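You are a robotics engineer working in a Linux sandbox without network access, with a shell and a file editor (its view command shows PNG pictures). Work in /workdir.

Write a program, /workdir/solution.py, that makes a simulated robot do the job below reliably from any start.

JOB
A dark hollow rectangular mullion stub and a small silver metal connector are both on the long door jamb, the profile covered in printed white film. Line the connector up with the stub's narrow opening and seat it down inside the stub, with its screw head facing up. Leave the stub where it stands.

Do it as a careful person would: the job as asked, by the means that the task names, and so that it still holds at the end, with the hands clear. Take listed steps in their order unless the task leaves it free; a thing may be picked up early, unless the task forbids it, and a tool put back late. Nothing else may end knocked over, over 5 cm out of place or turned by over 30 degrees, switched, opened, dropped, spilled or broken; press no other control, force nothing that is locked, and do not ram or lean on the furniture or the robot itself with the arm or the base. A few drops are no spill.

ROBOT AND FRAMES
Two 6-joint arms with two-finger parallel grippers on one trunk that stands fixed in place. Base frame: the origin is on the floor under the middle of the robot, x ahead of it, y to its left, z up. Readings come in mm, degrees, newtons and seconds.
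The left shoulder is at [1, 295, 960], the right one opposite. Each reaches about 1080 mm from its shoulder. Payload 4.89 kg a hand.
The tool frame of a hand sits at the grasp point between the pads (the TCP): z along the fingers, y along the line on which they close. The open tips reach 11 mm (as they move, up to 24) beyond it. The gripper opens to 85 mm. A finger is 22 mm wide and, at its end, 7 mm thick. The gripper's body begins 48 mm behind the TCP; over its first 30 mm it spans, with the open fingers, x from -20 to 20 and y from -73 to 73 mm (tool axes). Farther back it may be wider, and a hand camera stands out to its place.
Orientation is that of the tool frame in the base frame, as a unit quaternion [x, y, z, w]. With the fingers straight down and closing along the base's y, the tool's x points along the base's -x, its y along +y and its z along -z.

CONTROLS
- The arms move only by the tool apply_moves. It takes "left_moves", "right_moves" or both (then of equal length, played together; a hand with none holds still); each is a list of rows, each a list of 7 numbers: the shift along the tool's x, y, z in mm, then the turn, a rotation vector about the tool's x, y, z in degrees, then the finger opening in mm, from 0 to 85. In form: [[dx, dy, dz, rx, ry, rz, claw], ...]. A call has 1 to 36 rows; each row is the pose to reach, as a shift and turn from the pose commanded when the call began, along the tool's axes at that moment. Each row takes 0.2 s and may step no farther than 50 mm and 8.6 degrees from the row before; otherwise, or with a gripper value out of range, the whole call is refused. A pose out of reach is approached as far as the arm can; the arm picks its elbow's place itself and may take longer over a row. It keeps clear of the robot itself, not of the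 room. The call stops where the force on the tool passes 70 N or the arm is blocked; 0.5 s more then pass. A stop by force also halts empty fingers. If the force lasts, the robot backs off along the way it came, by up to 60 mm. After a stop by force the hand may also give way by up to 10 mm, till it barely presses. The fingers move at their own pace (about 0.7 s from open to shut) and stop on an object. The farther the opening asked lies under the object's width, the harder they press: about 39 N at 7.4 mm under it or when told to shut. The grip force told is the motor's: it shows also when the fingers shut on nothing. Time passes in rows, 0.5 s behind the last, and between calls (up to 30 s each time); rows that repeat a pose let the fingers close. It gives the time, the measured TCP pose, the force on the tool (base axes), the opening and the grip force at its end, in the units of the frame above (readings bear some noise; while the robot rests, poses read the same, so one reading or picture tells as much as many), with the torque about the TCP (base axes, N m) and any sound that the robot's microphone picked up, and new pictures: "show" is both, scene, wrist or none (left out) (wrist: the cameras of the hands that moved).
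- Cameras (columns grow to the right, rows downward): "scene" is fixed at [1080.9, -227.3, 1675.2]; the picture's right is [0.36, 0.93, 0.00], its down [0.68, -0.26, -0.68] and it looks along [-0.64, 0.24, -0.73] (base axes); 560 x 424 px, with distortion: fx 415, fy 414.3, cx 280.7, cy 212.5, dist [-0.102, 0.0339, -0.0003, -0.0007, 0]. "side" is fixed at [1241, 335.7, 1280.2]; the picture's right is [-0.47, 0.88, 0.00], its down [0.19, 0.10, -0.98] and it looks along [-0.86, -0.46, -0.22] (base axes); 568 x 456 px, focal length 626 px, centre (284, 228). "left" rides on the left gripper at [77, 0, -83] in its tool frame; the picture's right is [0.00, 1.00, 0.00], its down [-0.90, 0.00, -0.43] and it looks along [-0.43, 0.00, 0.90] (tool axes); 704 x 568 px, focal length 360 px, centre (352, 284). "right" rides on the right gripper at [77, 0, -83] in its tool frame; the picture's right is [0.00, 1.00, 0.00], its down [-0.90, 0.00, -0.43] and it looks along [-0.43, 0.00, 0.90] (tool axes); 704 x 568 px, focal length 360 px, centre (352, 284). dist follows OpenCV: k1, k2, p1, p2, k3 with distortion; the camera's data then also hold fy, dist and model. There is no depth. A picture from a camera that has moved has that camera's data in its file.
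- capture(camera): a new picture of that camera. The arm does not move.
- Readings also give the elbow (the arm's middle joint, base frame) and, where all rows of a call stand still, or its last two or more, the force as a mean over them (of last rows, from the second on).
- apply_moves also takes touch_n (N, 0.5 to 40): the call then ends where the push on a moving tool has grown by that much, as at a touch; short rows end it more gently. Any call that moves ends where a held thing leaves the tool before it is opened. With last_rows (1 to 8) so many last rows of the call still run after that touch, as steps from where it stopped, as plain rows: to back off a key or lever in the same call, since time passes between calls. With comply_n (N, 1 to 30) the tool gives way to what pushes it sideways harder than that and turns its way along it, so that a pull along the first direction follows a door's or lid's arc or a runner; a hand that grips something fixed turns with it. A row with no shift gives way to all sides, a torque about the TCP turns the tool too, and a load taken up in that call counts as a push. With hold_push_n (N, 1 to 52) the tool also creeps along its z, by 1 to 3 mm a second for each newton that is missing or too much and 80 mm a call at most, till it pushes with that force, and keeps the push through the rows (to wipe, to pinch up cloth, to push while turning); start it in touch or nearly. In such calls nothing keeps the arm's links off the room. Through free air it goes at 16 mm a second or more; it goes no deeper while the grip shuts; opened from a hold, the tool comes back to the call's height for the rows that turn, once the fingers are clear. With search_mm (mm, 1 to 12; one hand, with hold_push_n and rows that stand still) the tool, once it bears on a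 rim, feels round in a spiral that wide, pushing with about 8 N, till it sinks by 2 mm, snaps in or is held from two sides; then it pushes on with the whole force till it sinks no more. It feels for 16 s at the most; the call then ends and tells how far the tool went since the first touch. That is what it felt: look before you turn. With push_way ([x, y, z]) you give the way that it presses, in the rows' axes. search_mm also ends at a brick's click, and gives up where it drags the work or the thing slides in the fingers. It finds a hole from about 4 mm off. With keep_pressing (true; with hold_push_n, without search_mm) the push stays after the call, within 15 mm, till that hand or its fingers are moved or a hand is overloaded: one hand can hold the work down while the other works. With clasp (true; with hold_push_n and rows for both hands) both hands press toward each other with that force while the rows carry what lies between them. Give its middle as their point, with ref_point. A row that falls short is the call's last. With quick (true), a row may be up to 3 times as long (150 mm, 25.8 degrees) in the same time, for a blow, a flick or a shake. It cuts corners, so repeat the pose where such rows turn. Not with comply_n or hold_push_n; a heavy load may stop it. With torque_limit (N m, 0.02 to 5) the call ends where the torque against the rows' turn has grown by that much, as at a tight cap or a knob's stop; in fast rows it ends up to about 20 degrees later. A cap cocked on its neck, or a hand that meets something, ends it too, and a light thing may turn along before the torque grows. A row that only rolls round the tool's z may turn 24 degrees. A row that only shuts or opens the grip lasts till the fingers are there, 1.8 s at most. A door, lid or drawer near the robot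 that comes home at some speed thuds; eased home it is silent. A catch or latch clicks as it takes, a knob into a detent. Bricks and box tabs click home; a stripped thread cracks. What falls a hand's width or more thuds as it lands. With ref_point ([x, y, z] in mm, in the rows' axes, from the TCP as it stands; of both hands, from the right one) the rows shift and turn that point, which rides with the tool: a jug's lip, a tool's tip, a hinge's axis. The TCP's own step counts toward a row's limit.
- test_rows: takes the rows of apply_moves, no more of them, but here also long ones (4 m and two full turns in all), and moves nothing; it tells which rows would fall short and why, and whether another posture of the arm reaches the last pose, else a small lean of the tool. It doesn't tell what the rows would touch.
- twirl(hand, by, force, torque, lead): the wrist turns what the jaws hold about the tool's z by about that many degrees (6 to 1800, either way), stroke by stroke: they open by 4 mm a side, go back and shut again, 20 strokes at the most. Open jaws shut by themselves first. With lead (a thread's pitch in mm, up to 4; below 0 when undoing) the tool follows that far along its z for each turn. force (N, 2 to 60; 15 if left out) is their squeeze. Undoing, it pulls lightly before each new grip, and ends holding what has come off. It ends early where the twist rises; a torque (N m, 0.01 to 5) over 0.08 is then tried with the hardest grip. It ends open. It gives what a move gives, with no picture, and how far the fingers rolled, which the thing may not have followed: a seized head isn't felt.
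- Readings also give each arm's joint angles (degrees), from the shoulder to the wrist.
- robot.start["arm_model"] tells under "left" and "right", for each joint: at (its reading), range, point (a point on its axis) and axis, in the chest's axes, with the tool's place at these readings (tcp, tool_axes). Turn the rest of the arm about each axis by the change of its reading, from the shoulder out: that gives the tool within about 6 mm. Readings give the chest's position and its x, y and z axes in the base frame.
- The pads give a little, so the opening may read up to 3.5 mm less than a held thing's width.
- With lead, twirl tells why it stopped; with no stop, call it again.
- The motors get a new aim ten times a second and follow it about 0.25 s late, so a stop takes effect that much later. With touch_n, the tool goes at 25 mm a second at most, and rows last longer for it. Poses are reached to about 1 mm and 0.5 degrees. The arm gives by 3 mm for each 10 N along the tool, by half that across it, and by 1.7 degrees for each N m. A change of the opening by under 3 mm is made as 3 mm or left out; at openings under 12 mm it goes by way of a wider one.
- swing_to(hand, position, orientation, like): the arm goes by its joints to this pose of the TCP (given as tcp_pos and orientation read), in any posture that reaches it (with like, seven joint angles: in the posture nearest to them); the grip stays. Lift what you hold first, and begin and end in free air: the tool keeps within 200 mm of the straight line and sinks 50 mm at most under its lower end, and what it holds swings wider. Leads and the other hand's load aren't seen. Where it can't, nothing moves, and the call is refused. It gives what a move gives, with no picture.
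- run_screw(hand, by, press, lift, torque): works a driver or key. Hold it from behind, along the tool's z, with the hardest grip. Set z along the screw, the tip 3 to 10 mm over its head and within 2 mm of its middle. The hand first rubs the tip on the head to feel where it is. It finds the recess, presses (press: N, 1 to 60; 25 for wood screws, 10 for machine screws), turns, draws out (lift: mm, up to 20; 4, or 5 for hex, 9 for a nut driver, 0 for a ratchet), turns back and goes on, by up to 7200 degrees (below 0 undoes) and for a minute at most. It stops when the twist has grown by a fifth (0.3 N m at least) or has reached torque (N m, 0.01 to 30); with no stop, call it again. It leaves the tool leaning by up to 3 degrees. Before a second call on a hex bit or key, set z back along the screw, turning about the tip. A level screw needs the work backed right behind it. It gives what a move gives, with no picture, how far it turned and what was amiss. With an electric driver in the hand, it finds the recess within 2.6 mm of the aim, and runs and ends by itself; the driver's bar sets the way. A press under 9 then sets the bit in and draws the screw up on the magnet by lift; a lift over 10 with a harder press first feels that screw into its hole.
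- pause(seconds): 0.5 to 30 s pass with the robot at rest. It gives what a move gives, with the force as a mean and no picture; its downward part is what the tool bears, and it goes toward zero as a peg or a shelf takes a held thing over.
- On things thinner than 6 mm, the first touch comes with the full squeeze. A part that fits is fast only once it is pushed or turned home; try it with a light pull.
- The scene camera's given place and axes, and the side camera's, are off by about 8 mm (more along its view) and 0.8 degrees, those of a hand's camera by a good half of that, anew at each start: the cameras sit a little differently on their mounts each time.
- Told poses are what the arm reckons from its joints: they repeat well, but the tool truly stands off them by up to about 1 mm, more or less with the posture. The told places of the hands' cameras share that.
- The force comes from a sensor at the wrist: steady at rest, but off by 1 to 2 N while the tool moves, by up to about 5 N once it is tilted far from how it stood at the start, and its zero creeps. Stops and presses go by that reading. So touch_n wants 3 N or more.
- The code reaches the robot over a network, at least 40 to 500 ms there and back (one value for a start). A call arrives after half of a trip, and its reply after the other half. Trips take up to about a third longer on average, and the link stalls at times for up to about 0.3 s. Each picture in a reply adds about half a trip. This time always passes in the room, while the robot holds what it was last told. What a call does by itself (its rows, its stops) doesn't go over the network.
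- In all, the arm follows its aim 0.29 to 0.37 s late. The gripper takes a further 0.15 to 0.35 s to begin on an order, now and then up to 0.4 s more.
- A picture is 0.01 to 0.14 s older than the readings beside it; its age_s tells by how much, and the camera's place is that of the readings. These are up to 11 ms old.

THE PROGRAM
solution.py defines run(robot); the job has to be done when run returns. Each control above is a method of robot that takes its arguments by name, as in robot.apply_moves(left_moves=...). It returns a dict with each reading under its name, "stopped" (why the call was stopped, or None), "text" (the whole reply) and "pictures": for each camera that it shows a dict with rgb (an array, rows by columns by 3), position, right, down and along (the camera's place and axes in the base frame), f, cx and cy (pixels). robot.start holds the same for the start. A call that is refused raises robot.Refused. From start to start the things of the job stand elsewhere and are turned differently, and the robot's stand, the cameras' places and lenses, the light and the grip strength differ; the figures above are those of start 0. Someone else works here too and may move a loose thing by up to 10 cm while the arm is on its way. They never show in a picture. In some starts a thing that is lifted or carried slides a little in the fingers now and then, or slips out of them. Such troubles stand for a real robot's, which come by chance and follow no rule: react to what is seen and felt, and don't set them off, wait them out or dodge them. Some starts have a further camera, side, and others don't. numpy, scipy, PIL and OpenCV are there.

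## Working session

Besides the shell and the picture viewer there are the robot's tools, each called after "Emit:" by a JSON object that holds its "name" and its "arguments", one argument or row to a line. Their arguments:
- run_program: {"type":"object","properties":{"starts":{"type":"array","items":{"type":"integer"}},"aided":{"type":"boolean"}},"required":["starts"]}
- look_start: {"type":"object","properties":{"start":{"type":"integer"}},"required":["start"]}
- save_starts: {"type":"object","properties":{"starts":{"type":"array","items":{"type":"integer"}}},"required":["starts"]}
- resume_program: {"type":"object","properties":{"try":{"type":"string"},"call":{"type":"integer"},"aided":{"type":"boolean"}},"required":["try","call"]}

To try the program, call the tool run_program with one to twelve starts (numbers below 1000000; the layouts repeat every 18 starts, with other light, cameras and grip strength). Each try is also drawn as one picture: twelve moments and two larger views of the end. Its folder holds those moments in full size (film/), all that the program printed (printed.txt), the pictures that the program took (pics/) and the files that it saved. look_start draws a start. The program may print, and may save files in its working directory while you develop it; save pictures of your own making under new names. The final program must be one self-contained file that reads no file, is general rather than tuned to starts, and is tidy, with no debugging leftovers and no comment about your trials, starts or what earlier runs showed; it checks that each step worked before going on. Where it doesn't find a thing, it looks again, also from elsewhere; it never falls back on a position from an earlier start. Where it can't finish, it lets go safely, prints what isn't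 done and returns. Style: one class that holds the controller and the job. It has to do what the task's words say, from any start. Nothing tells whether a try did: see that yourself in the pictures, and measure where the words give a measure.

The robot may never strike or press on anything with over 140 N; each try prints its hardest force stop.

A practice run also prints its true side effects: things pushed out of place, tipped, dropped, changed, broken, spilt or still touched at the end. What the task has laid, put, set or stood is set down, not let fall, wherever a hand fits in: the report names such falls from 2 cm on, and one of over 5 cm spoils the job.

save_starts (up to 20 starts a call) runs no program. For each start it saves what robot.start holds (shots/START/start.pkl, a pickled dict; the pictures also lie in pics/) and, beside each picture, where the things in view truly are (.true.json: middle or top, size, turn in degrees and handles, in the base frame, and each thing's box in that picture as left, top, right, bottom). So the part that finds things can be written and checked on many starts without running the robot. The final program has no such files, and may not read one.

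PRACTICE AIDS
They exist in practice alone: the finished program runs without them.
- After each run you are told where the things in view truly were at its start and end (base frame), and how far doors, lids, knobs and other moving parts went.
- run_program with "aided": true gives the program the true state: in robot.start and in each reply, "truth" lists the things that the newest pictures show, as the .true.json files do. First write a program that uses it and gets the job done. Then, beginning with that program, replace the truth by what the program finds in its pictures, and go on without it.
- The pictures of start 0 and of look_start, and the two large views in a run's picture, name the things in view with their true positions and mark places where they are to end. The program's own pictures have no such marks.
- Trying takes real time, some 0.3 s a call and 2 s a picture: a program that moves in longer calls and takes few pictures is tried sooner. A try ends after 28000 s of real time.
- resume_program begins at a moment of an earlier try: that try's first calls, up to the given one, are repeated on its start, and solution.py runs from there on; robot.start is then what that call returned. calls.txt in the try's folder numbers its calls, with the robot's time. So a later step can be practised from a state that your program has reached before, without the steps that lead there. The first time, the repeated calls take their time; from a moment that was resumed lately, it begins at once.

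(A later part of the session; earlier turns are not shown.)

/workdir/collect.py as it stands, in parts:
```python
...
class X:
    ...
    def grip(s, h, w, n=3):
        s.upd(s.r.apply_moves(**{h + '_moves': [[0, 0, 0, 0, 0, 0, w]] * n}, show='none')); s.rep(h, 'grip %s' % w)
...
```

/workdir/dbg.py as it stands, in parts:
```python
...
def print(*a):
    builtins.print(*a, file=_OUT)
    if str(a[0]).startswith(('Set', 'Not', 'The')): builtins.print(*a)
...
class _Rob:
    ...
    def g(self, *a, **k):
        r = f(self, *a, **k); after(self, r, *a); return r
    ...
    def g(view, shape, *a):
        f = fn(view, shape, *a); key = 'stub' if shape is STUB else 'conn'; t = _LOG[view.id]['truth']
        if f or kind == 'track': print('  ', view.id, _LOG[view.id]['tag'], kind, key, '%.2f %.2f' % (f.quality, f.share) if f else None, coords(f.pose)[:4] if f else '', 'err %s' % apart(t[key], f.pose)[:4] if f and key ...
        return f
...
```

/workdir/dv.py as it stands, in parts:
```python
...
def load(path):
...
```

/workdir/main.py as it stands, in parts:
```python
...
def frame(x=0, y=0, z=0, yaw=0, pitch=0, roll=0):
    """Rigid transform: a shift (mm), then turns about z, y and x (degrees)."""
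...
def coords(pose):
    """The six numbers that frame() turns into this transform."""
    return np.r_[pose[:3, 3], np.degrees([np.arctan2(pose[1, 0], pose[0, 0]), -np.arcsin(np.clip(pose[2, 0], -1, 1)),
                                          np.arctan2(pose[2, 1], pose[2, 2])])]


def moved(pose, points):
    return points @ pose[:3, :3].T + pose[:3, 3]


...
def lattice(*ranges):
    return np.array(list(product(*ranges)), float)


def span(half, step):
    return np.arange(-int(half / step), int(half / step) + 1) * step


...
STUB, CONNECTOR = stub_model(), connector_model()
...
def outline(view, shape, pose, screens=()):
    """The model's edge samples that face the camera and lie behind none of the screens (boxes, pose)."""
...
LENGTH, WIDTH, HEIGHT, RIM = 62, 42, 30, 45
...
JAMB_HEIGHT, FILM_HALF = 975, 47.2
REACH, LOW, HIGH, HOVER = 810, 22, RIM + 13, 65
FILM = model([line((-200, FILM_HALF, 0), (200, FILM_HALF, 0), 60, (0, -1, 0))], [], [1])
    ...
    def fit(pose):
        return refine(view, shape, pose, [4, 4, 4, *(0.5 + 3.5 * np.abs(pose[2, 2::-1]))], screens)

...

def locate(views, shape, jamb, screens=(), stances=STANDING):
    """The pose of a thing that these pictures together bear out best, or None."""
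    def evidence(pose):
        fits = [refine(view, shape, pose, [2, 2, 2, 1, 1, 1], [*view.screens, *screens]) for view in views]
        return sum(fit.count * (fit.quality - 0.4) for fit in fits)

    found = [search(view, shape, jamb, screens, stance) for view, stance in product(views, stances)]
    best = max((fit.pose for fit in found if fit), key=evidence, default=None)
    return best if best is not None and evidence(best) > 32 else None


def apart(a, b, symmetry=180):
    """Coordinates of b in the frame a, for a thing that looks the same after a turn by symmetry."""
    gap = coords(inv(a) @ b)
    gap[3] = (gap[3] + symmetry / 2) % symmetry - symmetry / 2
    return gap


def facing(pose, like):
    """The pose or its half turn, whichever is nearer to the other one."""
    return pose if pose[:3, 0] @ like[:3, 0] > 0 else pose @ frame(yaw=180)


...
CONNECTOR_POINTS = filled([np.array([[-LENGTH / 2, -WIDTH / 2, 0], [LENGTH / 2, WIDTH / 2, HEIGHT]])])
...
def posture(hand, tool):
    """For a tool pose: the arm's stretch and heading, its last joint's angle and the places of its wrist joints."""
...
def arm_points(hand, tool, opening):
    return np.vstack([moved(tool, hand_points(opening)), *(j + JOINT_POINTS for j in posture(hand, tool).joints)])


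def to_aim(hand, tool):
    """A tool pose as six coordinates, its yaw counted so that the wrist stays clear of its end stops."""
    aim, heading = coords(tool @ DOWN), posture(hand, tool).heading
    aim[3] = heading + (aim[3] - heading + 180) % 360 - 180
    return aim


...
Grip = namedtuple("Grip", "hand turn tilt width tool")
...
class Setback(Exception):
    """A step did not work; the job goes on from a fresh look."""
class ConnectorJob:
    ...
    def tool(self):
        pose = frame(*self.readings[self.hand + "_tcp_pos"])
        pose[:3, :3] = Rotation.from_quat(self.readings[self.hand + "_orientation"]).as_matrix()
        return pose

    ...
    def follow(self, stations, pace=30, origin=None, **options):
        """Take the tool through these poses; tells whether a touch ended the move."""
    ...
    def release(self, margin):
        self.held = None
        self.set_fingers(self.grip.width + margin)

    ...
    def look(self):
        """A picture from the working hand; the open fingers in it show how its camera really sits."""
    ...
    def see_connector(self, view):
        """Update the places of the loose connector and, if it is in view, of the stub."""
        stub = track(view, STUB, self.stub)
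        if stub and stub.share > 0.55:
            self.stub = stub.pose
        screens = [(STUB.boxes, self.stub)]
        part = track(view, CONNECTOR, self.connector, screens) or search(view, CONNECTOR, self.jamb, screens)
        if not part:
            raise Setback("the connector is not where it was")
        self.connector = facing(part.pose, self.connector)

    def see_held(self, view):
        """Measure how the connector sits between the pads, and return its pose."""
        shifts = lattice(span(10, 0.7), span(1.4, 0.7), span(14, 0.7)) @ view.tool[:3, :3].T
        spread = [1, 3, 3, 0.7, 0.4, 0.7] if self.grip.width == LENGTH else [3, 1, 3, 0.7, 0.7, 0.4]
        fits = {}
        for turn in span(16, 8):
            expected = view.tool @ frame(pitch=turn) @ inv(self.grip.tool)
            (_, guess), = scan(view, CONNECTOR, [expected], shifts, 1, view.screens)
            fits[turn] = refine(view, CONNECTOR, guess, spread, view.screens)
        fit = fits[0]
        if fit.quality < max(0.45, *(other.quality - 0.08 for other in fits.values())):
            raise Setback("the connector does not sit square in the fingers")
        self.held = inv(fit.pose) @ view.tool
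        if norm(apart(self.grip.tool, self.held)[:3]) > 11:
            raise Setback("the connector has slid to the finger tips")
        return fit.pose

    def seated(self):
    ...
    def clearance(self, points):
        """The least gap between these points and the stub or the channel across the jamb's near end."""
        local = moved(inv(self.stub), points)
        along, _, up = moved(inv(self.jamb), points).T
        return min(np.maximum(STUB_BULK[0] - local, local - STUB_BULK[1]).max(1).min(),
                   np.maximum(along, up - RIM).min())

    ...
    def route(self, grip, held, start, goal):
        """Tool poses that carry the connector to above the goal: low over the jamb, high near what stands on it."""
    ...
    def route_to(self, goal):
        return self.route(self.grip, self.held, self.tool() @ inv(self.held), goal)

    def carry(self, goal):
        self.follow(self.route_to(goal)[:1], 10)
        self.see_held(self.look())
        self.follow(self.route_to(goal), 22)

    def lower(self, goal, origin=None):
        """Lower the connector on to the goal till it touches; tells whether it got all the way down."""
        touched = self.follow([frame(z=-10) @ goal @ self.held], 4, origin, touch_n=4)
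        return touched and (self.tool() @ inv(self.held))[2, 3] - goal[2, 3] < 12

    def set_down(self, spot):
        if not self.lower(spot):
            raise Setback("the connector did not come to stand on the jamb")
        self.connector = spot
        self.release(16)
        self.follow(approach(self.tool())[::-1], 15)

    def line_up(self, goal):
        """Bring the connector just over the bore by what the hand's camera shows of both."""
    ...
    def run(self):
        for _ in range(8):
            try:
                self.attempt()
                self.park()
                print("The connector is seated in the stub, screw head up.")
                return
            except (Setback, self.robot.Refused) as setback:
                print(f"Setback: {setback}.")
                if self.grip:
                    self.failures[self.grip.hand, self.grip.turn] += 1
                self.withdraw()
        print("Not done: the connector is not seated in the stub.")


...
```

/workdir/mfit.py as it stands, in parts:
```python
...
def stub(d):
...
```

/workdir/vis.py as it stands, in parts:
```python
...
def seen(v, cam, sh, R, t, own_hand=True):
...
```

```bash
cd /workdir && python st.py 015 016 | cut -c1-420; head -60 runs/016_start1022/dbg.txt | cut -c1-220; head -50 runs/016_start1022/calls.txt | cut -c1-200
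```

```text
start1008 q 0.75 0.64 r62/-10 . . OK [-0.6 -2.  -0.9  0.3] t 66.5 cpu 9
start1009 q 0.71 0.66 l62/45 l62/5 . . OK [ 0.  -0.  -1.3 -0.1] t 109.5 cpu 11
start1010 q 0.64 0.68 r42/25 r62/0 SLIDE@line_up [-0.   0.4 -4.4] . OK [ 0.  -0.8 -0.1 -0.1] t 99.4 cpu 13
start1011 q 0.77 0.62 r62/20 r62/0 . . OK [-0.1  0.8 -0.4  0.2] t 93.6 cpu 11
start1012 q 0.74 0.56 r62/0 . . OK [-0.7 -0.1  0.8  0.3] t 86.9 cpu 9
start1013 q 0.86 0.68 r62/30 r62/0 . . OK [-0.7  0.4 -0.4  0. ] t 110.9 cpu 12
start1014 q 0.75 0.69 l62/-20 row7 SLIP l62/-10 row7 SLIP l62/10 SLIDE@line_up [ 0.1 -0.3 -3.2] . OK [-0.1 -0.5 -1.8  0.2] t 207.6 cpu 28
start1015 q 0.69 0.52 r42/-15 r62/10 . . OK [-0.7  0.4 -0.2  0.5] t 104.2 cpu 13
start1016 q 0.79 0.62 r62/25 row3 SLIP r42/20 r62/0 . . OK [-0.8  0.7 -0.  -0.1] t 165.1 cpu 21
start1017 q 0.78 0.62 r62/-15 SLIDE@line_up [-0.2  0.4 -3.2] . OK [-0.6  0.4 -0.3 -0.2] t 70.0 cpu 9
start1018 q 0.73 0.64 r62/0 row6 SLIP r62/0 . . OK [-0.9  0.2 -0.2  0.3] t 133.8 cpu 18
start1019 q 0.74 0.68 l62/35 l62/0 . . OK [-0.6 -0.8 -1.  -0.1] t 106.4 cpu 11
start1020 q 0.78 0.57 r62/0 row3 SLIP l62/0 row7 SLIP l62/0 row3 SLIP r62/0 . . OK [ 0.1 -0.   0.9  0.2] t 230.7 cpu 32
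start1021 q 0.68 0.68 l62/30 l62/10 . . OK [-0.7 -0.4 -1.4 -0.4] t 109.0 cpu 10
start1022 q 0.58 0.71 l62/30 SETBACK: THE CONNECTOR DID NOT COME TO STAND ON THE JAMB. [call 29 apply_moves: short mullion stub bore moved [ 839.   60.  975. -156.    0.] -> [1051.   87.  975. -173.    0.]] l62/35 SETBACK: NEITHER HAND CAN GET AT THE CONNECTOR. SETBACK: NEITHER HAND CAN GET AT THE CONNECTOR. SETBACK: NEITHER HAND CAN GET AT THE CONNECTOR. SETBACK: NEITHER HAND CAN GET AT THE CONNECTOR. SETBACK: NEITH
start1023 q 0.71 0.66 l42/25 l62/0 . . OK [-0.2  0.3 -1.3  0.4] t 101.9 cpu 12
start1024 q 0.7 0.64 l62/45 r62/5 . . OK [-0.8 -1.4 -1.9 -0.2] t 118.4 cpu 10
start1025 q 0.7 0.61 l42/-30 l62/0 . . OK [-0.8  0.3 -0.9  0.1] t 108.6 cpu 11
   1 look_from search stub 0.88 1.00 [ 839.1   61.2  973.3 -156.1] err [ 0.4 -1.5 -1.7 -0.1]
   2 look_from search stub 0.89 0.89 [ 839.2   61.7  974.2 -156.3] err [ 0.  -1.9 -0.8 -0.3]
   1 look_from search conn 0.55 1.00 [959.   79.8 973.   96.9] err [-0.9 -0.9 -2.  -0.1]
   2 look_from search conn 0.58 1.00 [959.5  81.  972.7  97. ] err [-2.  -0.2 -2.3  0. ]
seated False [-119.1   30.8   -1.5   73.3] stub [ 839.2   61.7  974.2 -156.3] jamb [525.3  51.6 974.5  -0.2]
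   3 aim track stub 0.58 0.39 [ 839.    59.3  975.3 -156.1] err [ 1.2  0.3  0.3 -0.1]
   3 aim track conn 0.77 0.99 [959.2  78.2 973.   97. ] err [ 0.6 -0.9 -2.   0. ]
plan left 62 fetch [90. 30.] [710.3  50.9 974.5 157. ] t 53.2
   4 pick track conn 0.71 1.00 [959.1  78.2 972.7  97.2] err [ 0.7 -1.  -2.3  0.2]
   5 carry held [-0.2 -0.1 -0.2  0.1 -0.   0.3] err [ 0.4 -1.1 -1.8  0.3 -0.  -0. ]
   [call 28 stopped: stopped in row 13 (left hand): the force on the tool changed by as much as was asked; the ]
lowered False [-0.6 -0.  13.9 -0.1  0.3 -0.3] [0.5, -1.1, -1.4] t 73.4
Setback: the connector did not come to stand on the jamb.
   [call 29 apply_moves: short mullion stub bore moved [ 839.   60.  975. -156.    0.] -> [1051.   87.  975. -173.    0.]]
   [call 30 stopped: stopped in row 3 (left hand): the force on the tool changed by as much as was asked; the c]
lowered False [ 1.2  0.5 17.9  0.2  0.   0.1] [-0.8, 1.1, 1.2] t 79.2
   [call 31 stopped: stopped in row 3 (left hand): the force on the tool changed by as much as was asked; the c]
   [call 32 apply_moves: mullion connector moved [966.  81. 996. -83.  19.] -> [968.  81. 990. -83.   0.]]
   8 look_from search stub 0.76 0.81 [1050.5   87.4  974.6 -172.8] err [ 0.4 -0.5 -0.4  0.2]
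   7 look_from search conn 0.64 0.99 [966.2  80.7 976.1  96.9] err [ 0.1 -1.8  1.1 -0.1]
   8 look_from search conn 0.64 1.00 [966.5  80.7 976.5  97. ] err [ 0.1 -1.6  1.5 -0. ]
seated False [83.2 -3.9  1.5 89.7] stub [1050.5   87.4  974.6 -172.8] jamb [525.3  51.6 974.5  -0.2]
   9 aim track stub 0.82 1.00 [1050.    86.5  974.2 -173. ] err [ 1.   0.4 -0.8 -0. ]
   9 aim track conn 0.76 1.00 [966.7  80.3 973.9  97.2] err [ 0.5 -1.4 -1.1  0.2]
plan left 62 fetch [90. 35.] [585.3  51.3 974.5  96.9] t 140.2
   10 pick track conn 0.75 0.98 [967.   80.1 973.   97. ] err [ 0.7 -1.1 -2.  -0. ]
   11 carry held [-0.1 -0.6 -0.9 -0.1 -0.1  0.3] err [ 0.2 -0.7 -1.7 -0.  -0.2  0.3]
   [call 61 stopped: stopped in row 7 (left hand): the force on the tool changed by as much as was asked; the c]
lowered True [-0.4  0.5  4.6  0.  -0.   0.3] [-0.4, 0.3, 1.0] t 160.7
   [call 62 apply_moves: mullion connector moved [585.  51. 991. -83.   4.] -> [585.  51. 990. -83.   0.]]
seated False [464.4 -21.6   0.3  89.9] stub [1050.    86.5  974.2 -173. ] jamb [525.3  51.6 974.5  -0.2]
Setback: neither hand can get at the connector.
   14 look_from search stub 0.82 0.48 [1051.    88.3  973.2 -173.1] err [-0.1 -1.3 -1.8 -0.1]
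   12 look_from search conn 0.69 0.65 [585.1  51.8 974.6  96.3] err [-0.8  0.2 -0.4 -0.7]
   13 look_from search conn 0.69 0.33 [584.1  53.7 973.6  96.9] err [-2.8 -0.6 -1.4 -0.1]
seated False [465.7 -19.7   1.5  89.4] stub [1051.    88.3  973.2 -173.1] jamb [525.3  51.6 974.5  -0.2]
Setback: neither hand can get at the connector.
   17 look_from search stub 0.79 0.91 [1050.7   87.   974.8 -172.9] err [ 0.3 -0.  -0.2  0.1]
   15 look_from search conn 0.77 1.00 [585.   50.5 972.6  97.1] err [ 0.5 -0.1 -2.4  0.1]
   16 look_from search conn 0.71 0.40 [585.5  51.4 975.3  96.5] err [-0.4  0.6  0.3 -0.5]
seated False [464.9 -22.1   0.4  89.4] stub [1050.7   87.   974.8 -172.9] jamb [525.3  51.6 974.5  -0.2]
Setback: neither hand can get at the connector.
   20 look_from search stub 0.85 1.00 [1050.8   88.4  972.8 -173.1] err [ 0.  -1.4 -2.2 -0.1]
   18 look_from search conn 0.68 1.00 [584.6  52.2 974.7  96.9] err [-1.2 -0.3 -0.3 -0.1]
   19 look_from search conn 0.70 1.00 [584.9  53.  975.3  96.8] err [-2.   0.1  0.3 -0.2]
seated False [466.  -20.    1.9 -90. ] stub [1050.8   88.4  972.8 -173.1] jamb [525.1  52.3 974.5  -0.2]
Setback: neither hand can get at the connector.
   23 look_from search stub 0.78 0.80 [1051.    87.4  974.2 -172.8] err [-0.  -0.4 -0.8  0.2]
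   21 look_from search conn 0.72 1.00 [584.8  51.3 972.8  97.2] err [-0.3 -0.1 -2.2  0.2]
   22 look_from search conn 0.69 1.00 [586.5  51.2 977.   97.1] err [-0.   1.5  2.   0.1]
seated False [465.8 -22.3  -1.4 -89.9] stub [1051.    87.4  974.2 -172.8] jamb [525.1  52.3 974.5  -0.2]
Setback: neither hand can get at the connector.
   26 look_from search stub 0.83 0.49 [1051.1   88.5  972.9 -173.1] err [-0.3 -1.4 -2.1 -0.1]
   24 look_from search conn 0.68 0.69 [585.   52.  974.7  96.4] err [-1.   0.1 -0.3 -0.6]
   25 look_from search conn 0.71 0.34 [583.8  54.  973.5  96.9] err [-3.2 -0.8 -1.5 -0.1]
seated False [465.9 -19.9   1.8  89.5] stub [1051.1   88.5  972.9 -173.1] jamb [525.1  52.3 974.5  -0.2]
Setback: neither hand can get at the connector.
   29 look_from search stub 0.79 0.92 [1050.8   86.9  974.9 -172.9] err [ 0.2  0.1 -0.1  0.1]
   27 look_from search conn 0.80 1.00 [585.1  50.8 971.9  97.2] err [ 0.2  0.  -3.1  0.2]
   28 look_from search conn 0.71 0.40 [585.5  51.4 975.6  96.7] err [-0.3  0.6  0.6 -0.3]
1 2.6 s apply_moves
2 7.0 s apply_moves
3 8.6 s apply_moves
4 9.9 s pause
5 10.2 s capture
6 13.0 s apply_moves
7 14.3 s pause
8 14.6 s capture
9 17.3 s apply_moves
10 18.7 s pause
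11 19.0 s capture
12 40.7 s apply_moves
13 42.2 s apply_moves
14 46.4 s apply_moves
15 50.3 s apply_moves
16 51.9 s apply_moves
17 53.2 s pause
18 53.5 s capture
19 55.6 s apply_moves
20 58.0 s apply_moves
21 59.3 s pause
22 59.6 s capture
23 62.5 s apply_moves
24 64.0 s apply_moves
25 65.4 s pause
26 65.7 s capture
27 69.9 s apply_moves
28 73.4 s apply_moves
29 77.8 s apply_moves
30 79.2 s apply_moves
31 80.6 s apply_moves
32 82.4 s apply_moves
33 84.6 s apply_moves
34 89.6 s apply_moves
35 93.6 s apply_moves
36 97.5 s apply_moves
37 99.3 s apply_moves
38 100.6 s pause
39 100.9 s capture
40 103.7 s apply_moves
41 105.0 s pause
42 105.3 s capture
43 108.0 s apply_moves
44 109.4 s pause
45 109.8 s capture
46 129.4 s apply_moves
47 133.3 s apply_moves
48 137.1 s apply_moves
49 138.9 s apply_moves
50 140.2 s pause
```

View /workdir/runs/016_start1022/film.png

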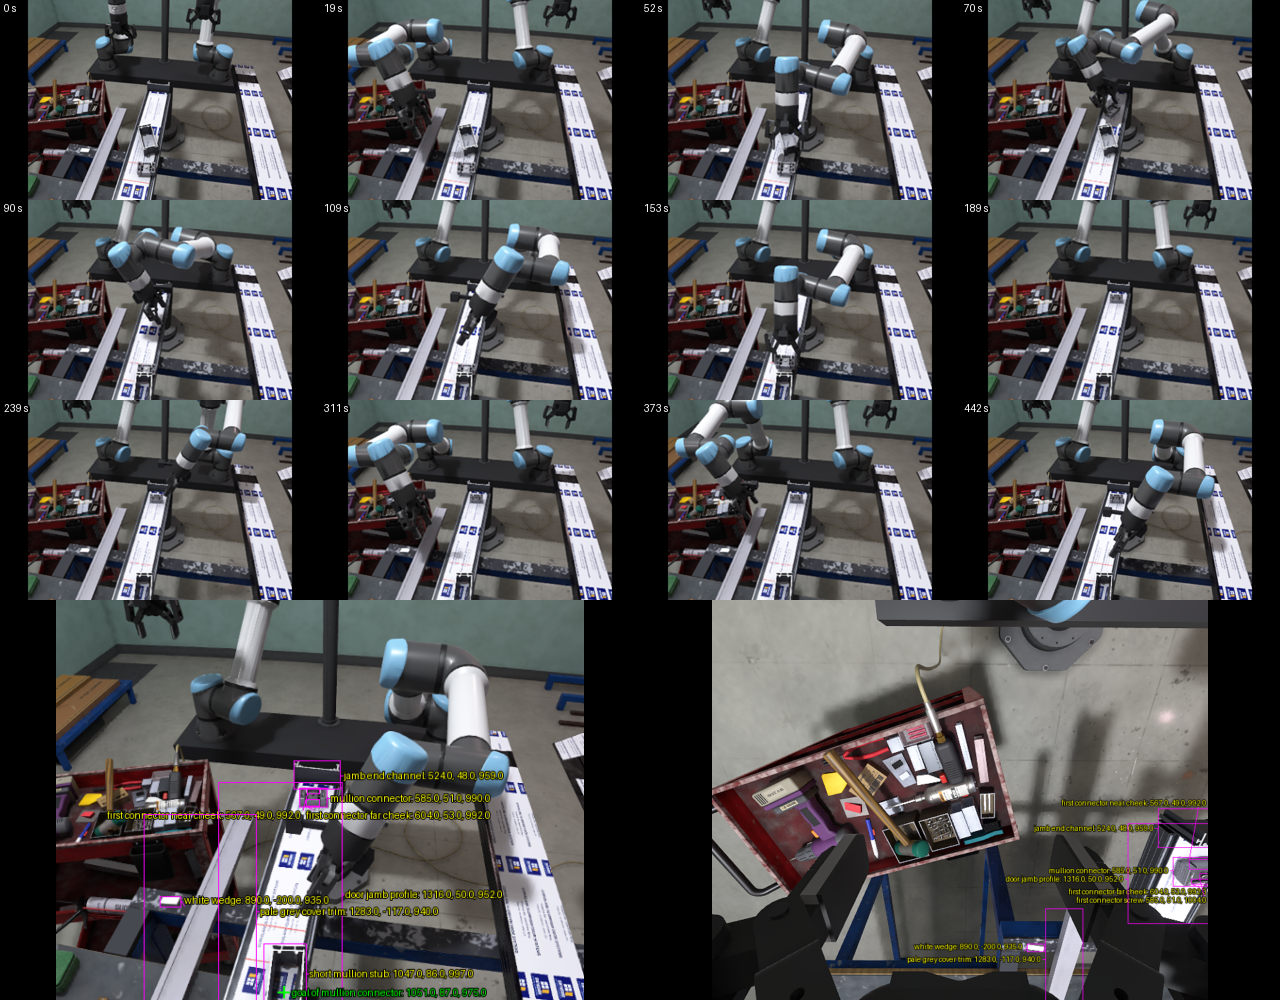

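```bash
cd /workdir && ls runs/016_start1022/film runs/016_start1022 | head -40; cat lg.py; cat > t9.py <<'E'
from main import *
import pickle
np.set_printoptions(suppress=True,linewidth=200,precision=1)
L=pickle.load(open('runs/016_start1022/log.pkl','rb'))
e=L[5]; print(e['tag'],e['grip'],e['rd'])
class R: start={}
J=ConnectorJob(R); J.hand='left'; J.stub=e['stub']; J.jamb=e['jamb']; g=Grip(**e['grip'])
start=e['conn']; goal=frame(710.3,50.9,974.5,157.)
for a,b in ((start,goal),(frame(z=13.9)@goal,start)):
  for t in J.route(g,g.tool,a,b):
    p=posture('left',t)
    print(coords(t@inv(g.tool)), to_aim('left',t)[3:], round(p.stretch), round(p.twist), round(J.clearance(arm_points('left',t,62)),1), round(J.clearance(moved(t@inv(g.tool),CONNECTOR_POINTS)),1))
  print()
E
python t9.py
```

```text
runs/016_start1022:
calls.txt
dbg.txt
film
film.png
log.pkl
pics
printed.txt
solution.py

runs/016_start1022/film:
00_0s.png
01_19s.png
02_52s.png
03_70s.png
04_90s.png
05_109s.png
06_153s.png
07_189s.png
08_239s.png
09_311s.png
10_373s.png
11_442s.png
import pickle,glob,time,sys
from main import *
from dev import tile
np.set_printoptions(suppress=True,linewidth=200,precision=2)
def logs(run): return pickle.load(open(f'runs/{run}/log.pkl','rb'))
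def rgb(e): return cv2.imdecode(e['pic']['rgb'],1)
def vw(e):
    p=dict(e['pic']); p['rgb']=rgb(e); v=make_view(p); v.rgb=p['rgb']; v.camera=e['camera']; v.tool=e['tool']; v.screens=[(hand_boxes(e['width']),v.tool)]; v.e=e
    return v
def draw(v,shape,pose,screens=(),im=None,k=2):
    if im is None: im=cv2.resize(v.rgb[:,:,::-1].copy(),None,fx=k,fy=k,interpolation=cv2.INTER_CUBIC)
    e=outline(v,shape,pose,screens)
    if e.seen.any():
        off,sc=match(v,e,1.)
        for a,b,s in zip(e.at[e.seen],e.along[e.seen],sc):
            p0,p1=((a+.5-b*1.5)*k-.5)*16,((a+.5+b*1.5)*k-.5)*16
            cv2.line(im,tuple(map(int,p0)),tuple(map(int,p1)),(0,int(255*s),int(255*(1-s))),1,cv2.LINE_AA,4)
    return im
def crop(v,im,pose,h,k=2):
    c=(pixels(v,moved(inv(v.camera)@pose,np.array([0,0,18.])))*k).astype(int)
    im=cv2.copyMakeBorder(im,2*h,2*h,2*h,2*h,0)
    return im[c[1]+2*h-int(h*.8):c[1]+2*h+int(h*.8),c[0]+h:c[0]+3*h]
carry {'hand': 'left', 'turn': 90, 'tilt': 30, 'width': 62, 'tool': array([[-0. , -1. , -0. ,  0. ],
       [-0.9,  0. , -0.5,  4.3],
       [ 0.5,  0. , -0.9, 31.4],
       [ 0. ,  0. ,  0. ,  1. ]])} {'time_s': 65.4, 'left_tcp_pos': [955.2, 77.3, 1026.8], 'left_orientation': [0.963, 0.061, 0.261, -0.017], 'left_wrist_force': [-0.3, 0.4, -1.5], 'left_ft_torque': [-0.06, -0.1, -0.05], 'left_gripper_width': 62.0, 'left_grasp_force': 42.4, 'left_joint angles': [15.8, 58.5, 0.0, 30.6, 117.4, 101.4, -159.8], 'left_elbow': [407.0, 314.9, 1182.0], "left joints allow a turn about the tool's z of": [10.0, -330.0], 'left_mean force': [-0.16, 0.61, -1.53]}
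[959.2  78.2 996.2  97.   -0.   -0. ] [-173.   30.   -0.] 789 160 20.8 31.4
[ 940.2   76.2 1032.2  101.6   -0.    -0. ] [-168.4   30.    -0. ] 790 155 28.2 18.5
[ 921.1   74.2 1032.2  106.2   -0.    -0. ] [-163.8   30.    -0. ] 780 150 23.1 13.0
[ 902.1   72.1 1032.2  110.9   -0.    -0. ] [-159.1   30.    -0. ] 772 144 21.5 13.0
[ 883.    70.1 1032.2  115.5   -0.    -0. ] [-154.5   30.    -0. ] 764 138 21.5 13.0
[ 863.9   68.  1032.2  120.1   -0.    -0. ] [-149.9   30.    -0. ] 758 133 21.5 13.0
[ 844.8   66.  1032.2  124.7   -0.    -0. ] [-145.3   30.    -0. ] 752 127 21.5 13.0
[ 825.6   63.9 1032.2  129.3   -0.    -0. ] [-140.7   30.    -0. ] 748 121 21.5 13.0
[ 806.4   61.8 1032.2  133.9   -0.    -0. ] [-136.1   30.    -0. ] 744 115 21.5 13.0
[ 787.2   59.6 1032.2  138.5   -0.    -0. ] [-131.5   30.    -0. ] 740 108 21.5 13.0
[ 768.    57.5 1032.2  143.2   -0.    -0. ] [-126.8   30.    -0. ] 738 102 21.5 13.0
[ 748.8   55.3 1032.2  147.8   -0.    -0. ] [-122.2   30.    -0. ] 736 96 21.5 13.0
[ 729.6   53.1 1032.2  152.4   -0.    -0. ] [-117.6   30.    -0. ] 735 89 21.5 13.0
[ 710.3   50.9 1032.2  157.    -0.     0. ] [-113.   30.    0.] 734 83 29.4 23.6

[ 710.3   50.9 1032.2  157.    -0.    -0. ] [-113.   30.    0.] 734 83 29.4 23.6
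[ 729.6   53.1 1032.2  152.4   -0.    -0. ] [-117.6   30.    -0. ] 735 89 21.5 13.0
[ 748.8   55.3 1032.2  147.8   -0.    -0. ] [-122.2   30.    -0. ] 736 96 21.5 13.0
[ 768.    57.5 1032.2  143.2   -0.    -0. ] [-126.8   30.    -0. ] 738 102 21.5 13.0
[ 787.2   59.6 1032.2  138.5   -0.    -0. ] [-131.5   30.    -0. ] 740 108 21.5 13.0
[ 806.4   61.8 1032.2  133.9   -0.    -0. ] [-136.1   30.    -0. ] 744 115 21.5 13.0
[ 825.6   63.9 1032.2  129.3   -0.    -0. ] [-140.7   30.    -0. ] 748 121 21.5 13.0
[ 844.8   66.  1032.2  124.7   -0.    -0. ] [-145.3   30.    -0. ] 752 127 21.5 13.0
[ 863.9   68.  1032.2  120.1   -0.    -0. ] [-149.9   30.    -0. ] 758 133 21.5 13.0
[ 883.    70.1 1032.2  115.5   -0.    -0. ] [-154.5   30.    -0. ] 764 138 21.5 13.0
[ 902.1   72.1 1032.2  110.9   -0.    -0. ] [-159.1   30.    -0. ] 772 144 21.5 13.0
[ 921.1   74.2 1032.2  106.2   -0.    -0. ] [-163.8   30.    -0. ] 780 150 23.1 13.0
[ 940.2   76.2 1032.2  101.6   -0.    -0. ] [-168.4   30.    -0. ] 790 155 28.2 18.5
[959.2  78.2 996.2  97.   -0.   -0. ] [-173.   30.   -0.] 789 160 20.8 31.4
```

```bash
cd /workdir && cat > solution.py <<'E'
import numpy as np
def run(robot):
    r=robot.capture(camera='left')
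    print([ (t['name'],t.get('centre'),t.get('yaw'),t.get('tilt')) for t in r['truth'] if t['name'] in('mullion connector','short mullion stub')], robot.start['left_tcp_pos'], robot.start['left_gripper_width'])
E
```

```text
(no output)
```

Emit:
{"name": "resume_program", "arguments": {
  "try": "016_start1022",
  "call": 27,
  "aided": true
}}

```text
start 1022: the program ran to its end; ended at 70 s after 1 calls; force stops 0; side effects: connector is still touched; picture: runs/017_start1022/film.png
truly, at the start (base frame, mm): mullion connector middle [960.0, 79.0, 990.0], turned -83.0 degrees; short mullion stub bore top [840.0, 60.0, 975.0], turned -156.0 degrees; jamb end channel middle [524.0, 48.0, 959.0], slid to 7.0 (shut 0.0, open 20.0); driver bit middle [533.0, -327.0, 810.0], turned 4.0 degrees; driver bit middle [534.0, -337.0, 810.0], turned 4.0 degrees
truly, at the end (base frame, mm): mullion connector middle [712.0, 55.0, 1035.0], turned -26.0 degrees; short mullion stub bore top [839.0, 60.0, 975.0], turned -156.0 degrees; first connector screw middle [712.0, 55.0, 1049.0], turned to 1800.0 degrees (shut 0.0, open 1800.0); first connector near cheek middle [704.0, 38.0, 1037.0], slid to 3.2 (shut 0.0, open 3.0); first connector far cheek middle [720.0, 72.0, 1037.0], slid to 3.2 (shut 0.0, open 3.0); short mullion stub middle [836.0, 58.0, 997.0], turned -156.0 degrees; jamb end channel middle [524.0, 48.0, 959.0], slid to 7.0 (shut 0.0, open 20.0); white wedge middle [890.0, -200.0, 935.0], turned -90.0 degrees
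truly, parts that move: jamb end channel slides from 0 (shut) to 20 (open) mm: 7 at the start, 7 to 7 on the way, 7 at the end; first connector near cheek slides from 0 (shut) to 3 (open) mm: 3.2 at the start, 3.2 to 3.2 on the way, 3.2 at the end; first connector screw turns from 0 (shut) to 1800 (open) degrees: 1800 at the start, 1800 to 1800 on the way, 1800 at the end; first connector far cheek slides from 0 (shut) to 3 (open) mm: 3.2 at the start, 3.2 to 3.2 on the way, 3.2 at the end
[('mullion connector', [712.0, 55.0, 1034.0], -26.0, 1), ('short mullion stub', [836.0, 58.0, 997.0], -156.0, 0)] [708.2, 47.3, 1063.8] 62.5
```

```bash
cd /workdir && cp main.py main_v3.py && python - <<'E'
s=open('main.py').read()
def rep(a,b):
    global s
    assert s.count(a)==1,(s.count(a),a)
    s=s.replace(a,b)
rep("REACH, LOW, HIGH, HOVER = 810, 22, RIM + 13, 65","REACH, LOW, HIGH, HOVER = 810, 22, RIM + 20, 65")
rep("shifts = lattice(span(10, 0.7), span(1.4, 0.7), span(14, 0.7)) @ view.tool[:3, :3].T","shifts = lattice(span(13, 0.7), span(1.4, 0.7), span(16, 0.7)) @ view.tool[:3, :3].T")
rep("""        self.held = inv(fit.pose) @ view.tool
        if norm(apart(self.grip.tool, self.held)[:3]) > 11:
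            raise Setback("the connector has slid to the finger tips")
        return fit.pose
""","""        self.held = inv(fit.pose) @ view.tool
        return fit.pose
""")
rep("""        self.see_held(self.look())
        self.follow(self.route_to(goal), 22)
""","""        self.see_held(self.look())
        if norm(apart(self.grip.tool, self.held)[:3]) > 9:
            raise Setback("the connector has slid to the finger tips")
        self.follow(self.route_to(goal), 22)
""")
rep("""    def set_down(self, spot):
        if not self.lower(spot):
            raise Setback("the connector did not come to stand on the jamb")
        self.connector = spot
        self.release(16)
""","""    def set_down(self, spot):
        self.connector = spot
        view = self.look()
        self.see_held(view)
        if not self.lower(spot, view.tool):
            raise Setback("the connector did not come to stand on the jamb")
        self.release(16)
""")
rep("for _ in range(8):\n            try:","for _ in range(12):\n            try:")
open('main.py','w').write(s)
E
python st.py 011 012 013 015 016 | awk '{n=gsub(/SLIP/,"SLIP"); c[n]++} END{for(k in c) print k,c[k]}'; python st.py 011 012 013 015 016 | grep -o 'SLIDE@[a-z_]* \[[^]]*\]'
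```

```text
0 40
1 8
2 3
3 1
SLIDE@line_up [-0.1  0.4 -6.3]
SLIDE@line_up [-0.   0.3 -3.3]
SLIDE@line_up [-0.   0.4 -4. ]
SLIDE@line_up [ 0.2 -0.2 -7.9]
SLIDE@line_up [-0.   0.4 -4.4]
SLIDE@line_up [ 0.1 -0.3 -3.2]
SLIDE@line_up [-0.2  0.4 -3.2]
```

```bash
cd /workdir && python - <<'E'
s=open('main.py').read()
def rep(a,b):
    global s
    assert s.count(a)==1,(s.count(a),a)
    s=s.replace(a,b)
rep("""            self.stub = stub.pose
        screens = [(STUB.boxes, self.stub)]
""","""            self.stub = stub.pose
        elif not stub and in_sight(view, STUB, self.stub):
            raise Setback("the stub is not where it was")
        screens = [(STUB.boxes, self.stub)]
""")
rep('''def locate(views, shape''','''def in_sight(view, shape, pose):
    """Whether the picture would show most of a thing that lies there."""
    return outline(view, shape, pose, view.screens).seen.sum() > 0.8 * outline(view, shape, pose).facing.sum()


def locate(views, shape''')
open('main.py','w').write(s)
E
(cat main.py dbg.py; echo "DROP_RANGE=(45,85); STOP_AFTER=False"; cat drop.py) > solution.py
```

```text
(no output)
```

Emit:
{"name": "run_program", "arguments": {
  "starts": [1026,1030,1032,1035,1036,1038],
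  "aided": true
}}

```text
start 1026: the program ran to its end; ended at 123 s after 59 calls; force stops 0; side effects: none; picture: runs/018_start1026/film.png
truly, at the start (base frame, mm): mullion connector middle [825.0, -8.0, 990.0], turned 79.0 degrees; short mullion stub bore top [600.0, 14.0, 975.0], turned 108.0 degrees; short mullion stub middle [599.0, 18.0, 997.0], turned 108.0 degrees; jamb end channel middle [524.0, -2.0, 959.0], slid to 7.0 (shut 0.0, open 20.0); first connector far cheek middle [807.0, -5.0, 992.0], slid to 3.2 (shut 0.0, open 3.0); driver bit middle [533.0, -377.0, 810.0], turned 4.0 degrees; first connector screw middle [825.0, -8.0, 1004.0], turned to 1800.0 degrees (shut 0.0, open 1800.0); short black offcut middle [584.0, -372.0, 812.0], turned 16.0 degrees; driver bit middle [533.0, -388.0, 810.0], turned 4.0 degrees; small bit box middle [533.0, -383.0, 807.0], turned -86.0 degrees; teal tapping block middle [616.0, -389.0, 813.0], turned -70.0 degrees; tall white offcut middle [561.0, -419.0, 815.0], turned -71.0 degrees; first connector near cheek middle [843.0, -12.0, 992.0], slid to 3.2 (shut 0.0, open 3.0); long grey offcut middle [425.0, -401.0, 805.0], turned -80.0 degrees; tall white offcut middle [577.0, -446.0, 815.0], turned -71.0 degrees; steel air screwdriver direction switch middle [512.0, -436.0, 802.0], slid to 0.0 (shut 0.0, open 12.0)
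truly, at the end (base frame, mm): mullion connector middle [600.0, 15.0, 990.0], turned 107.0 degrees; short mullion stub bore top [600.0, 15.0, 975.0], turned 108.0 degrees
truly, parts that move: jamb end channel slides from 0 (shut) to 20 (open) mm: 7 at the start, 7 to 7 on the way, 7 at the end; first connector far cheek slides from 0 (shut) to 3 (open) mm: 3.2 at the start, 3.2 to 3.2 on the way, 3.2 at the end; first connector screw turns from 0 (shut) to 1800 (open) degrees: 1800 at the start, 1800 to 1800 on the way, 1800 at the end; first connector near cheek slides from 0 (shut) to 3 (open) mm: 3.2 at the start, 3.2 to 3.2 on the way, 3.2 at the end; steel air screwdriver direction switch slides from 0 (shut) to 12 (open) mm: 0 at the start, 0 to 0 on the way, 0 at the end; first connector screw shank slides from 0 (shut) to 4 (open) mm: 4 at the start, 4 to 4 on the way, 4 at the end
Setback: the connector slipped out of the fingers.
The connector is seated in the stub, screw head up.

start 1030: the program ran to its end; ended at 1893 s after 563 calls; force stops 0; side effects: connector on the floor; connector was dropped, not set down; picture: runs/018_start1030/film.png
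truly, at the start (base frame, mm): mullion connector middle [736.0, -28.0, 990.0], turned 17.0 degrees; short mullion stub bore top [591.0, 9.0, 975.0], turned 154.0 degrees; short mullion stub middle [587.0, 11.0, 997.0], turned 154.0 degrees; jamb end channel middle [524.0, -2.0, 959.0], slid to 7.0 (shut 0.0, open 20.0); first connector far cheek middle [730.0, -10.0, 992.0], slid to 3.2 (shut 0.0, open 3.0); first connector screw middle [736.0, -28.0, 1004.0], turned to 1800.0 degrees (shut 0.0, open 1800.0); first connector near cheek middle [742.0, -46.0, 992.0], slid to 3.2 (shut 0.0, open 3.0)
truly, at the end (base frame, mm): mullion connector middle [884.0, 252.0, 15.0], turned -134.0 degrees; white wedge middle [890.0, -250.0, 935.0], turned -90.0 degrees; front jamb screw middle [1200.0, 0.0, 964.0], turned -90.0 degrees; short mullion stub middle [587.0, 10.0, 997.0], turned 154.0 degrees; pale grey cover trim middle [1283.0, -167.0, 940.0], turned -90.0 degrees; jamb end channel middle [524.0, -2.0, 959.0], slid to 7.0 (shut 0.0, open 20.0); door jamb profile middle [1316.0, 0.0, 952.0], turned -90.0 degrees
truly, parts that move: jamb end channel slides from 0 (shut) to 20 (open) mm: 7 at the start, 7 to 7 on the way, 7 at the end; first connector far cheek slides from 0 (shut) to 3 (open) mm: 3.2 at the start, 3.2 to 3.2 on the way, 3.2 at the end; first connector screw turns from 0 (shut) to 1800 (open) degrees: 1800 at the start, 1800 to 1800 on the way, 1800 at the end; first connector near cheek slides from 0 (shut) to 3 (open) mm: 3.2 at the start, 3.2 to 3.2 on the way, 3.2 at the end; first connector screw shank slides from 0 (shut) to 4 (open) mm: 4 at the start, 4 to 4 on the way, 4 at the end
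Set free at [-49.5  -9.1  66.1  14.7]
Setback: practice drop.
Setback: the connector was not found.
Setback: the connector was not found.
Setback: the connector was not found.
Setback: the connector was not found.
Setback: the connector was not found.
Setback: the connector was not found.
Setback: the connector was not found.
Setback: the connector was not found.
Setback: the connector was not found.
Setback: the connector was not found.
Setback: the connector was not found.
Not done: the connector is not seated in the stub.

start 1032: the program ran to its end; ended at 778 s after 287 calls; force stops 0; side effects: connector tipped; picture: runs/018_start1032/film.png
truly, at the start (base frame, mm): mullion connector middle [905.0, 41.0, 990.0], turned -116.0 degrees; short mullion stub bore top [698.0, 61.0, 975.0], turned -73.0 degrees; jamb end channel middle [524.0, 48.0, 959.0], slid to 7.0 (shut 0.0, open 20.0); short mullion stub middle [699.0, 57.0, 997.0], turned -73.0 degrees; driver bit middle [533.0, -327.0, 810.0], turned 4.0 degrees; short black offcut middle [584.0, -322.0, 812.0], turned 16.0 degrees; driver bit middle [533.0, -338.0, 810.0], turned 4.0 degrees; small bit box middle [533.0, -333.0, 807.0], turned -86.0 degrees; tall white offcut middle [561.0, -369.0, 815.0], turned -71.0 degrees; teal tapping block middle [616.0, -339.0, 813.0], turned -70.0 degrees; long grey offcut middle [425.0, -351.0, 805.0], turned -80.0 degrees; tall white offcut middle [577.0, -396.0, 815.0], turned -71.0 degrees; steel air screwdriver direction switch middle [512.0, -386.0, 802.0], slid to 0.0 (shut 0.0, open 12.0); long screw middle [591.0, -428.0, 828.0], turned 17.0 degrees
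truly, at the end (base frame, mm): mullion connector middle [699.0, 75.0, 996.0], turned -79.0 degrees; short mullion stub bore top [697.0, 61.0, 975.0], turned -74.0 degrees; first connector far cheek middle [697.0, 74.0, 1015.0], slid to 3.2 (shut 0.0, open 3.0); short mullion stub middle [698.0, 57.0, 997.0], turned -74.0 degrees; first connector near cheek middle [697.0, 74.0, 977.0], slid to 3.2 (shut 0.0, open 3.0); first connector screw middle [685.0, 72.0, 996.0], turned to 1800.0 degrees (shut 0.0, open 1800.0); front jamb screw middle [1200.0, 50.0, 964.0], turned -90.0 degrees; white wedge middle [890.0, -200.0, 935.0], turned -90.0 degrees; jamb end channel middle [524.0, 48.0, 959.0], slid to 7.0 (shut 0.0, open 20.0); door jamb profile middle [1316.0, 50.0, 952.0], turned -90.0 degrees; pale grey cover trim middle [1283.0, -117.0, 940.0], turned -90.0 degrees
truly, parts that move: jamb end channel slides from 0 (shut) to 20 (open) mm: 7 at the start, 7 to 7 on the way, 7 at the end; steel air screwdriver direction switch slides from 0 (shut) to 12 (open) mm: 0 at the start, 0 to 0 on the way, 0 at the end; first connector near cheek slides from 0 (shut) to 3 (open) mm: 3.2 at the start, 3.2 to 3.2 on the way, 3.2 at the end; first connector screw turns from 0 (shut) to 1800 (open) degrees: 1800 at the start, 1800 to 1800 on the way, 1800 at the end; first connector far cheek slides from 0 (shut) to 3 (open) mm: 3.2 at the start, 3.2 to 3.2 on the way, 3.2 at the end; first connector screw shank slides from 0 (shut) to 4 (open) mm: 4 at the start, 4 to 4 on the way, 4 at the end
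Set free at [25.9 52.  64.9 -8.4]
Setback: practice drop.
Setback: the connector slipped out of the fingers.
Setback: neither hand can get at the connector.
Setback: neither hand can get at the connector.
Setback: neither hand can get at the connector.
Setback: neither hand can get at the connector.
Setback: neither hand can get at the connector.
Setback: neither hand can get at the connector.
Setback: neither hand can get at the connector.
Setback: neither hand can get at the connector.
Setback: neither hand can get at the connector.
Setback: neither hand can get at the connector.
Not done: the connector is not seated in the stub.

start 1035: the program ran to its end; ended at 132 s after 64 calls; force stops 0; side effects: none; picture: runs/018_start1035/film.png
truly, at the start (base frame, mm): mullion connector middle [878.0, -36.0, 990.0], turned -27.0 degrees; short mullion stub bore top [737.0, -34.0, 975.0], turned -75.0 degrees; jamb end channel middle [524.0, -52.0, 959.0], slid to 7.0 (shut 0.0, open 20.0)
truly, at the end (base frame, mm): mullion connector middle [737.0, -35.0, 990.0], turned 106.0 degrees; short mullion stub bore top [737.0, -34.0, 975.0], turned -75.0 degrees
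truly, parts that move: jamb end channel slides from 0 (shut) to 20 (open) mm: 7 at the start, 7 to 7 on the way, 7 at the end; first connector near cheek slides from 0 (shut) to 3 (open) mm: 3.2 at the start, 3.2 to 3.2 on the way, 3.2 at the end; first connector screw turns from 0 (shut) to 1800 (open) degrees: 1800 at the start, 1800 to 1800 on the way, 1800 at the end; first connector far cheek slides from 0 (shut) to 3 (open) mm: 3.2 at the start, 3.2 to 3.2 on the way, 3.2 at the end; first connector screw shank slides from 0 (shut) to 4 (open) mm: 4 at the start, 4 to 4 on the way, 4 at the end
Setback: the connector slipped out of the fingers.
The connector is seated in the stub, screw head up.

start 1036: the program ran to its end; ended at 1782 s after 527 calls; force stops 0; side effects: connector on the floor; connector was dropped, not set down; picture: runs/018_start1036/film.png
truly, at the start (base frame, mm): mullion connector middle [751.0, -49.0, 990.0], turned -21.0 degrees; short mullion stub bore top [633.0, -32.0, 975.0], turned -146.0 degrees; short mullion stub middle [630.0, -34.0, 997.0], turned -146.0 degrees; jamb end channel middle [524.0, -52.0, 959.0], slid to 7.0 (shut 0.0, open 20.0); first connector screw middle [751.0, -49.0, 1004.0], turned to 1800.0 degrees (shut 0.0, open 1800.0); first connector far cheek middle [758.0, -32.0, 992.0], slid to 3.2 (shut 0.0, open 3.0); first connector near cheek middle [744.0, -67.0, 992.0], slid to 3.2 (shut 0.0, open 3.0)
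truly, at the end (base frame, mm): mullion connector middle [712.0, -644.0, 15.0], turned -99.0 degrees; short mullion stub bore top [633.0, -32.0, 975.0], turned -146.0 degrees; short mullion stub middle [630.0, -34.0, 997.0], turned -146.0 degrees; front jamb screw middle [1200.0, -50.0, 964.0], turned -90.0 degrees; white wedge middle [890.0, -300.0, 935.0], turned -90.0 degrees; jamb end channel middle [524.0, -52.0, 959.0], slid to 7.0 (shut 0.0, open 20.0)
truly, parts that move: jamb end channel slides from 0 (shut) to 20 (open) mm: 7 at the start, 7 to 7 on the way, 7 at the end; first connector screw turns from 0 (shut) to 1800 (open) degrees: 1800 at the start, 1800 to 1800 on the way, 1800 at the end; first connector far cheek slides from 0 (shut) to 3 (open) mm: 3.2 at the start, 3.2 to 3.2 on the way, 3.2 at the end; first connector near cheek slides from 0 (shut) to 3 (open) mm: 3.2 at the start, 3.2 to 3.2 on the way, 3.2 at the end
Set free at [-56.1  51.   65.1 -34.9]
Setback: practice drop.
Setback: the connector was not found.
Setback: the connector was not found.
Setback: the connector was not found.
Setback: neither hand can get at the connector.
Setback: the connector was not found.
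Setback: the connector was not found.
Setback: the connector was not found.
Setback: the connector was not found.
Setback: the connector was not found.
Setback: the connector was not found.
Setback: the connector was not found.
Not done: the connector is not seated in the stub.

start 1038: the program ran to its end; ended at 119 s after 66 calls; force stops 0; side effects: none; picture: runs/018_start1038/film.png
truly, at the start (base frame, mm): mullion connector middle [759.0, -12.0, 990.0], turned -84.0 degrees; short mullion stub bore top [544.0, 23.0, 975.0], turned -91.0 degrees; short mullion stub middle [544.0, 19.0, 997.0], turned -91.0 degrees; jamb end channel middle [524.0, -2.0, 959.0], slid to 7.0 (shut 0.0, open 20.0); first connector near cheek middle [741.0, -14.0, 992.0], slid to 3.2 (shut 0.0, open 3.0)
truly, at the end (base frame, mm): mullion connector middle [544.0, 22.0, 990.0], turned -91.0 degrees; short mullion stub bore top [544.0, 22.0, 975.0], turned -91.0 degrees
truly, parts that move: jamb end channel slides from 0 (shut) to 20 (open) mm: 7 at the start, 7 to 7 on the way, 7 at the end; first connector near cheek slides from 0 (shut) to 3 (open) mm: 3.2 at the start, 3.2 to 3.2 on the way, 3.2 at the end; first connector screw turns from 0 (shut) to 1800 (open) degrees: 1800 at the start, 1800 to 1800 on the way, 1800 at the end; first connector far cheek slides from 0 (shut) to 3 (open) mm: 3.2 at the start, 3.2 to 3.2 on the way, 3.2 at the end
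Set free at [ 8.4 52.7 64.3  1.6]
Setback: practice drop.
The connector is seated in the stub, screw head up.
```

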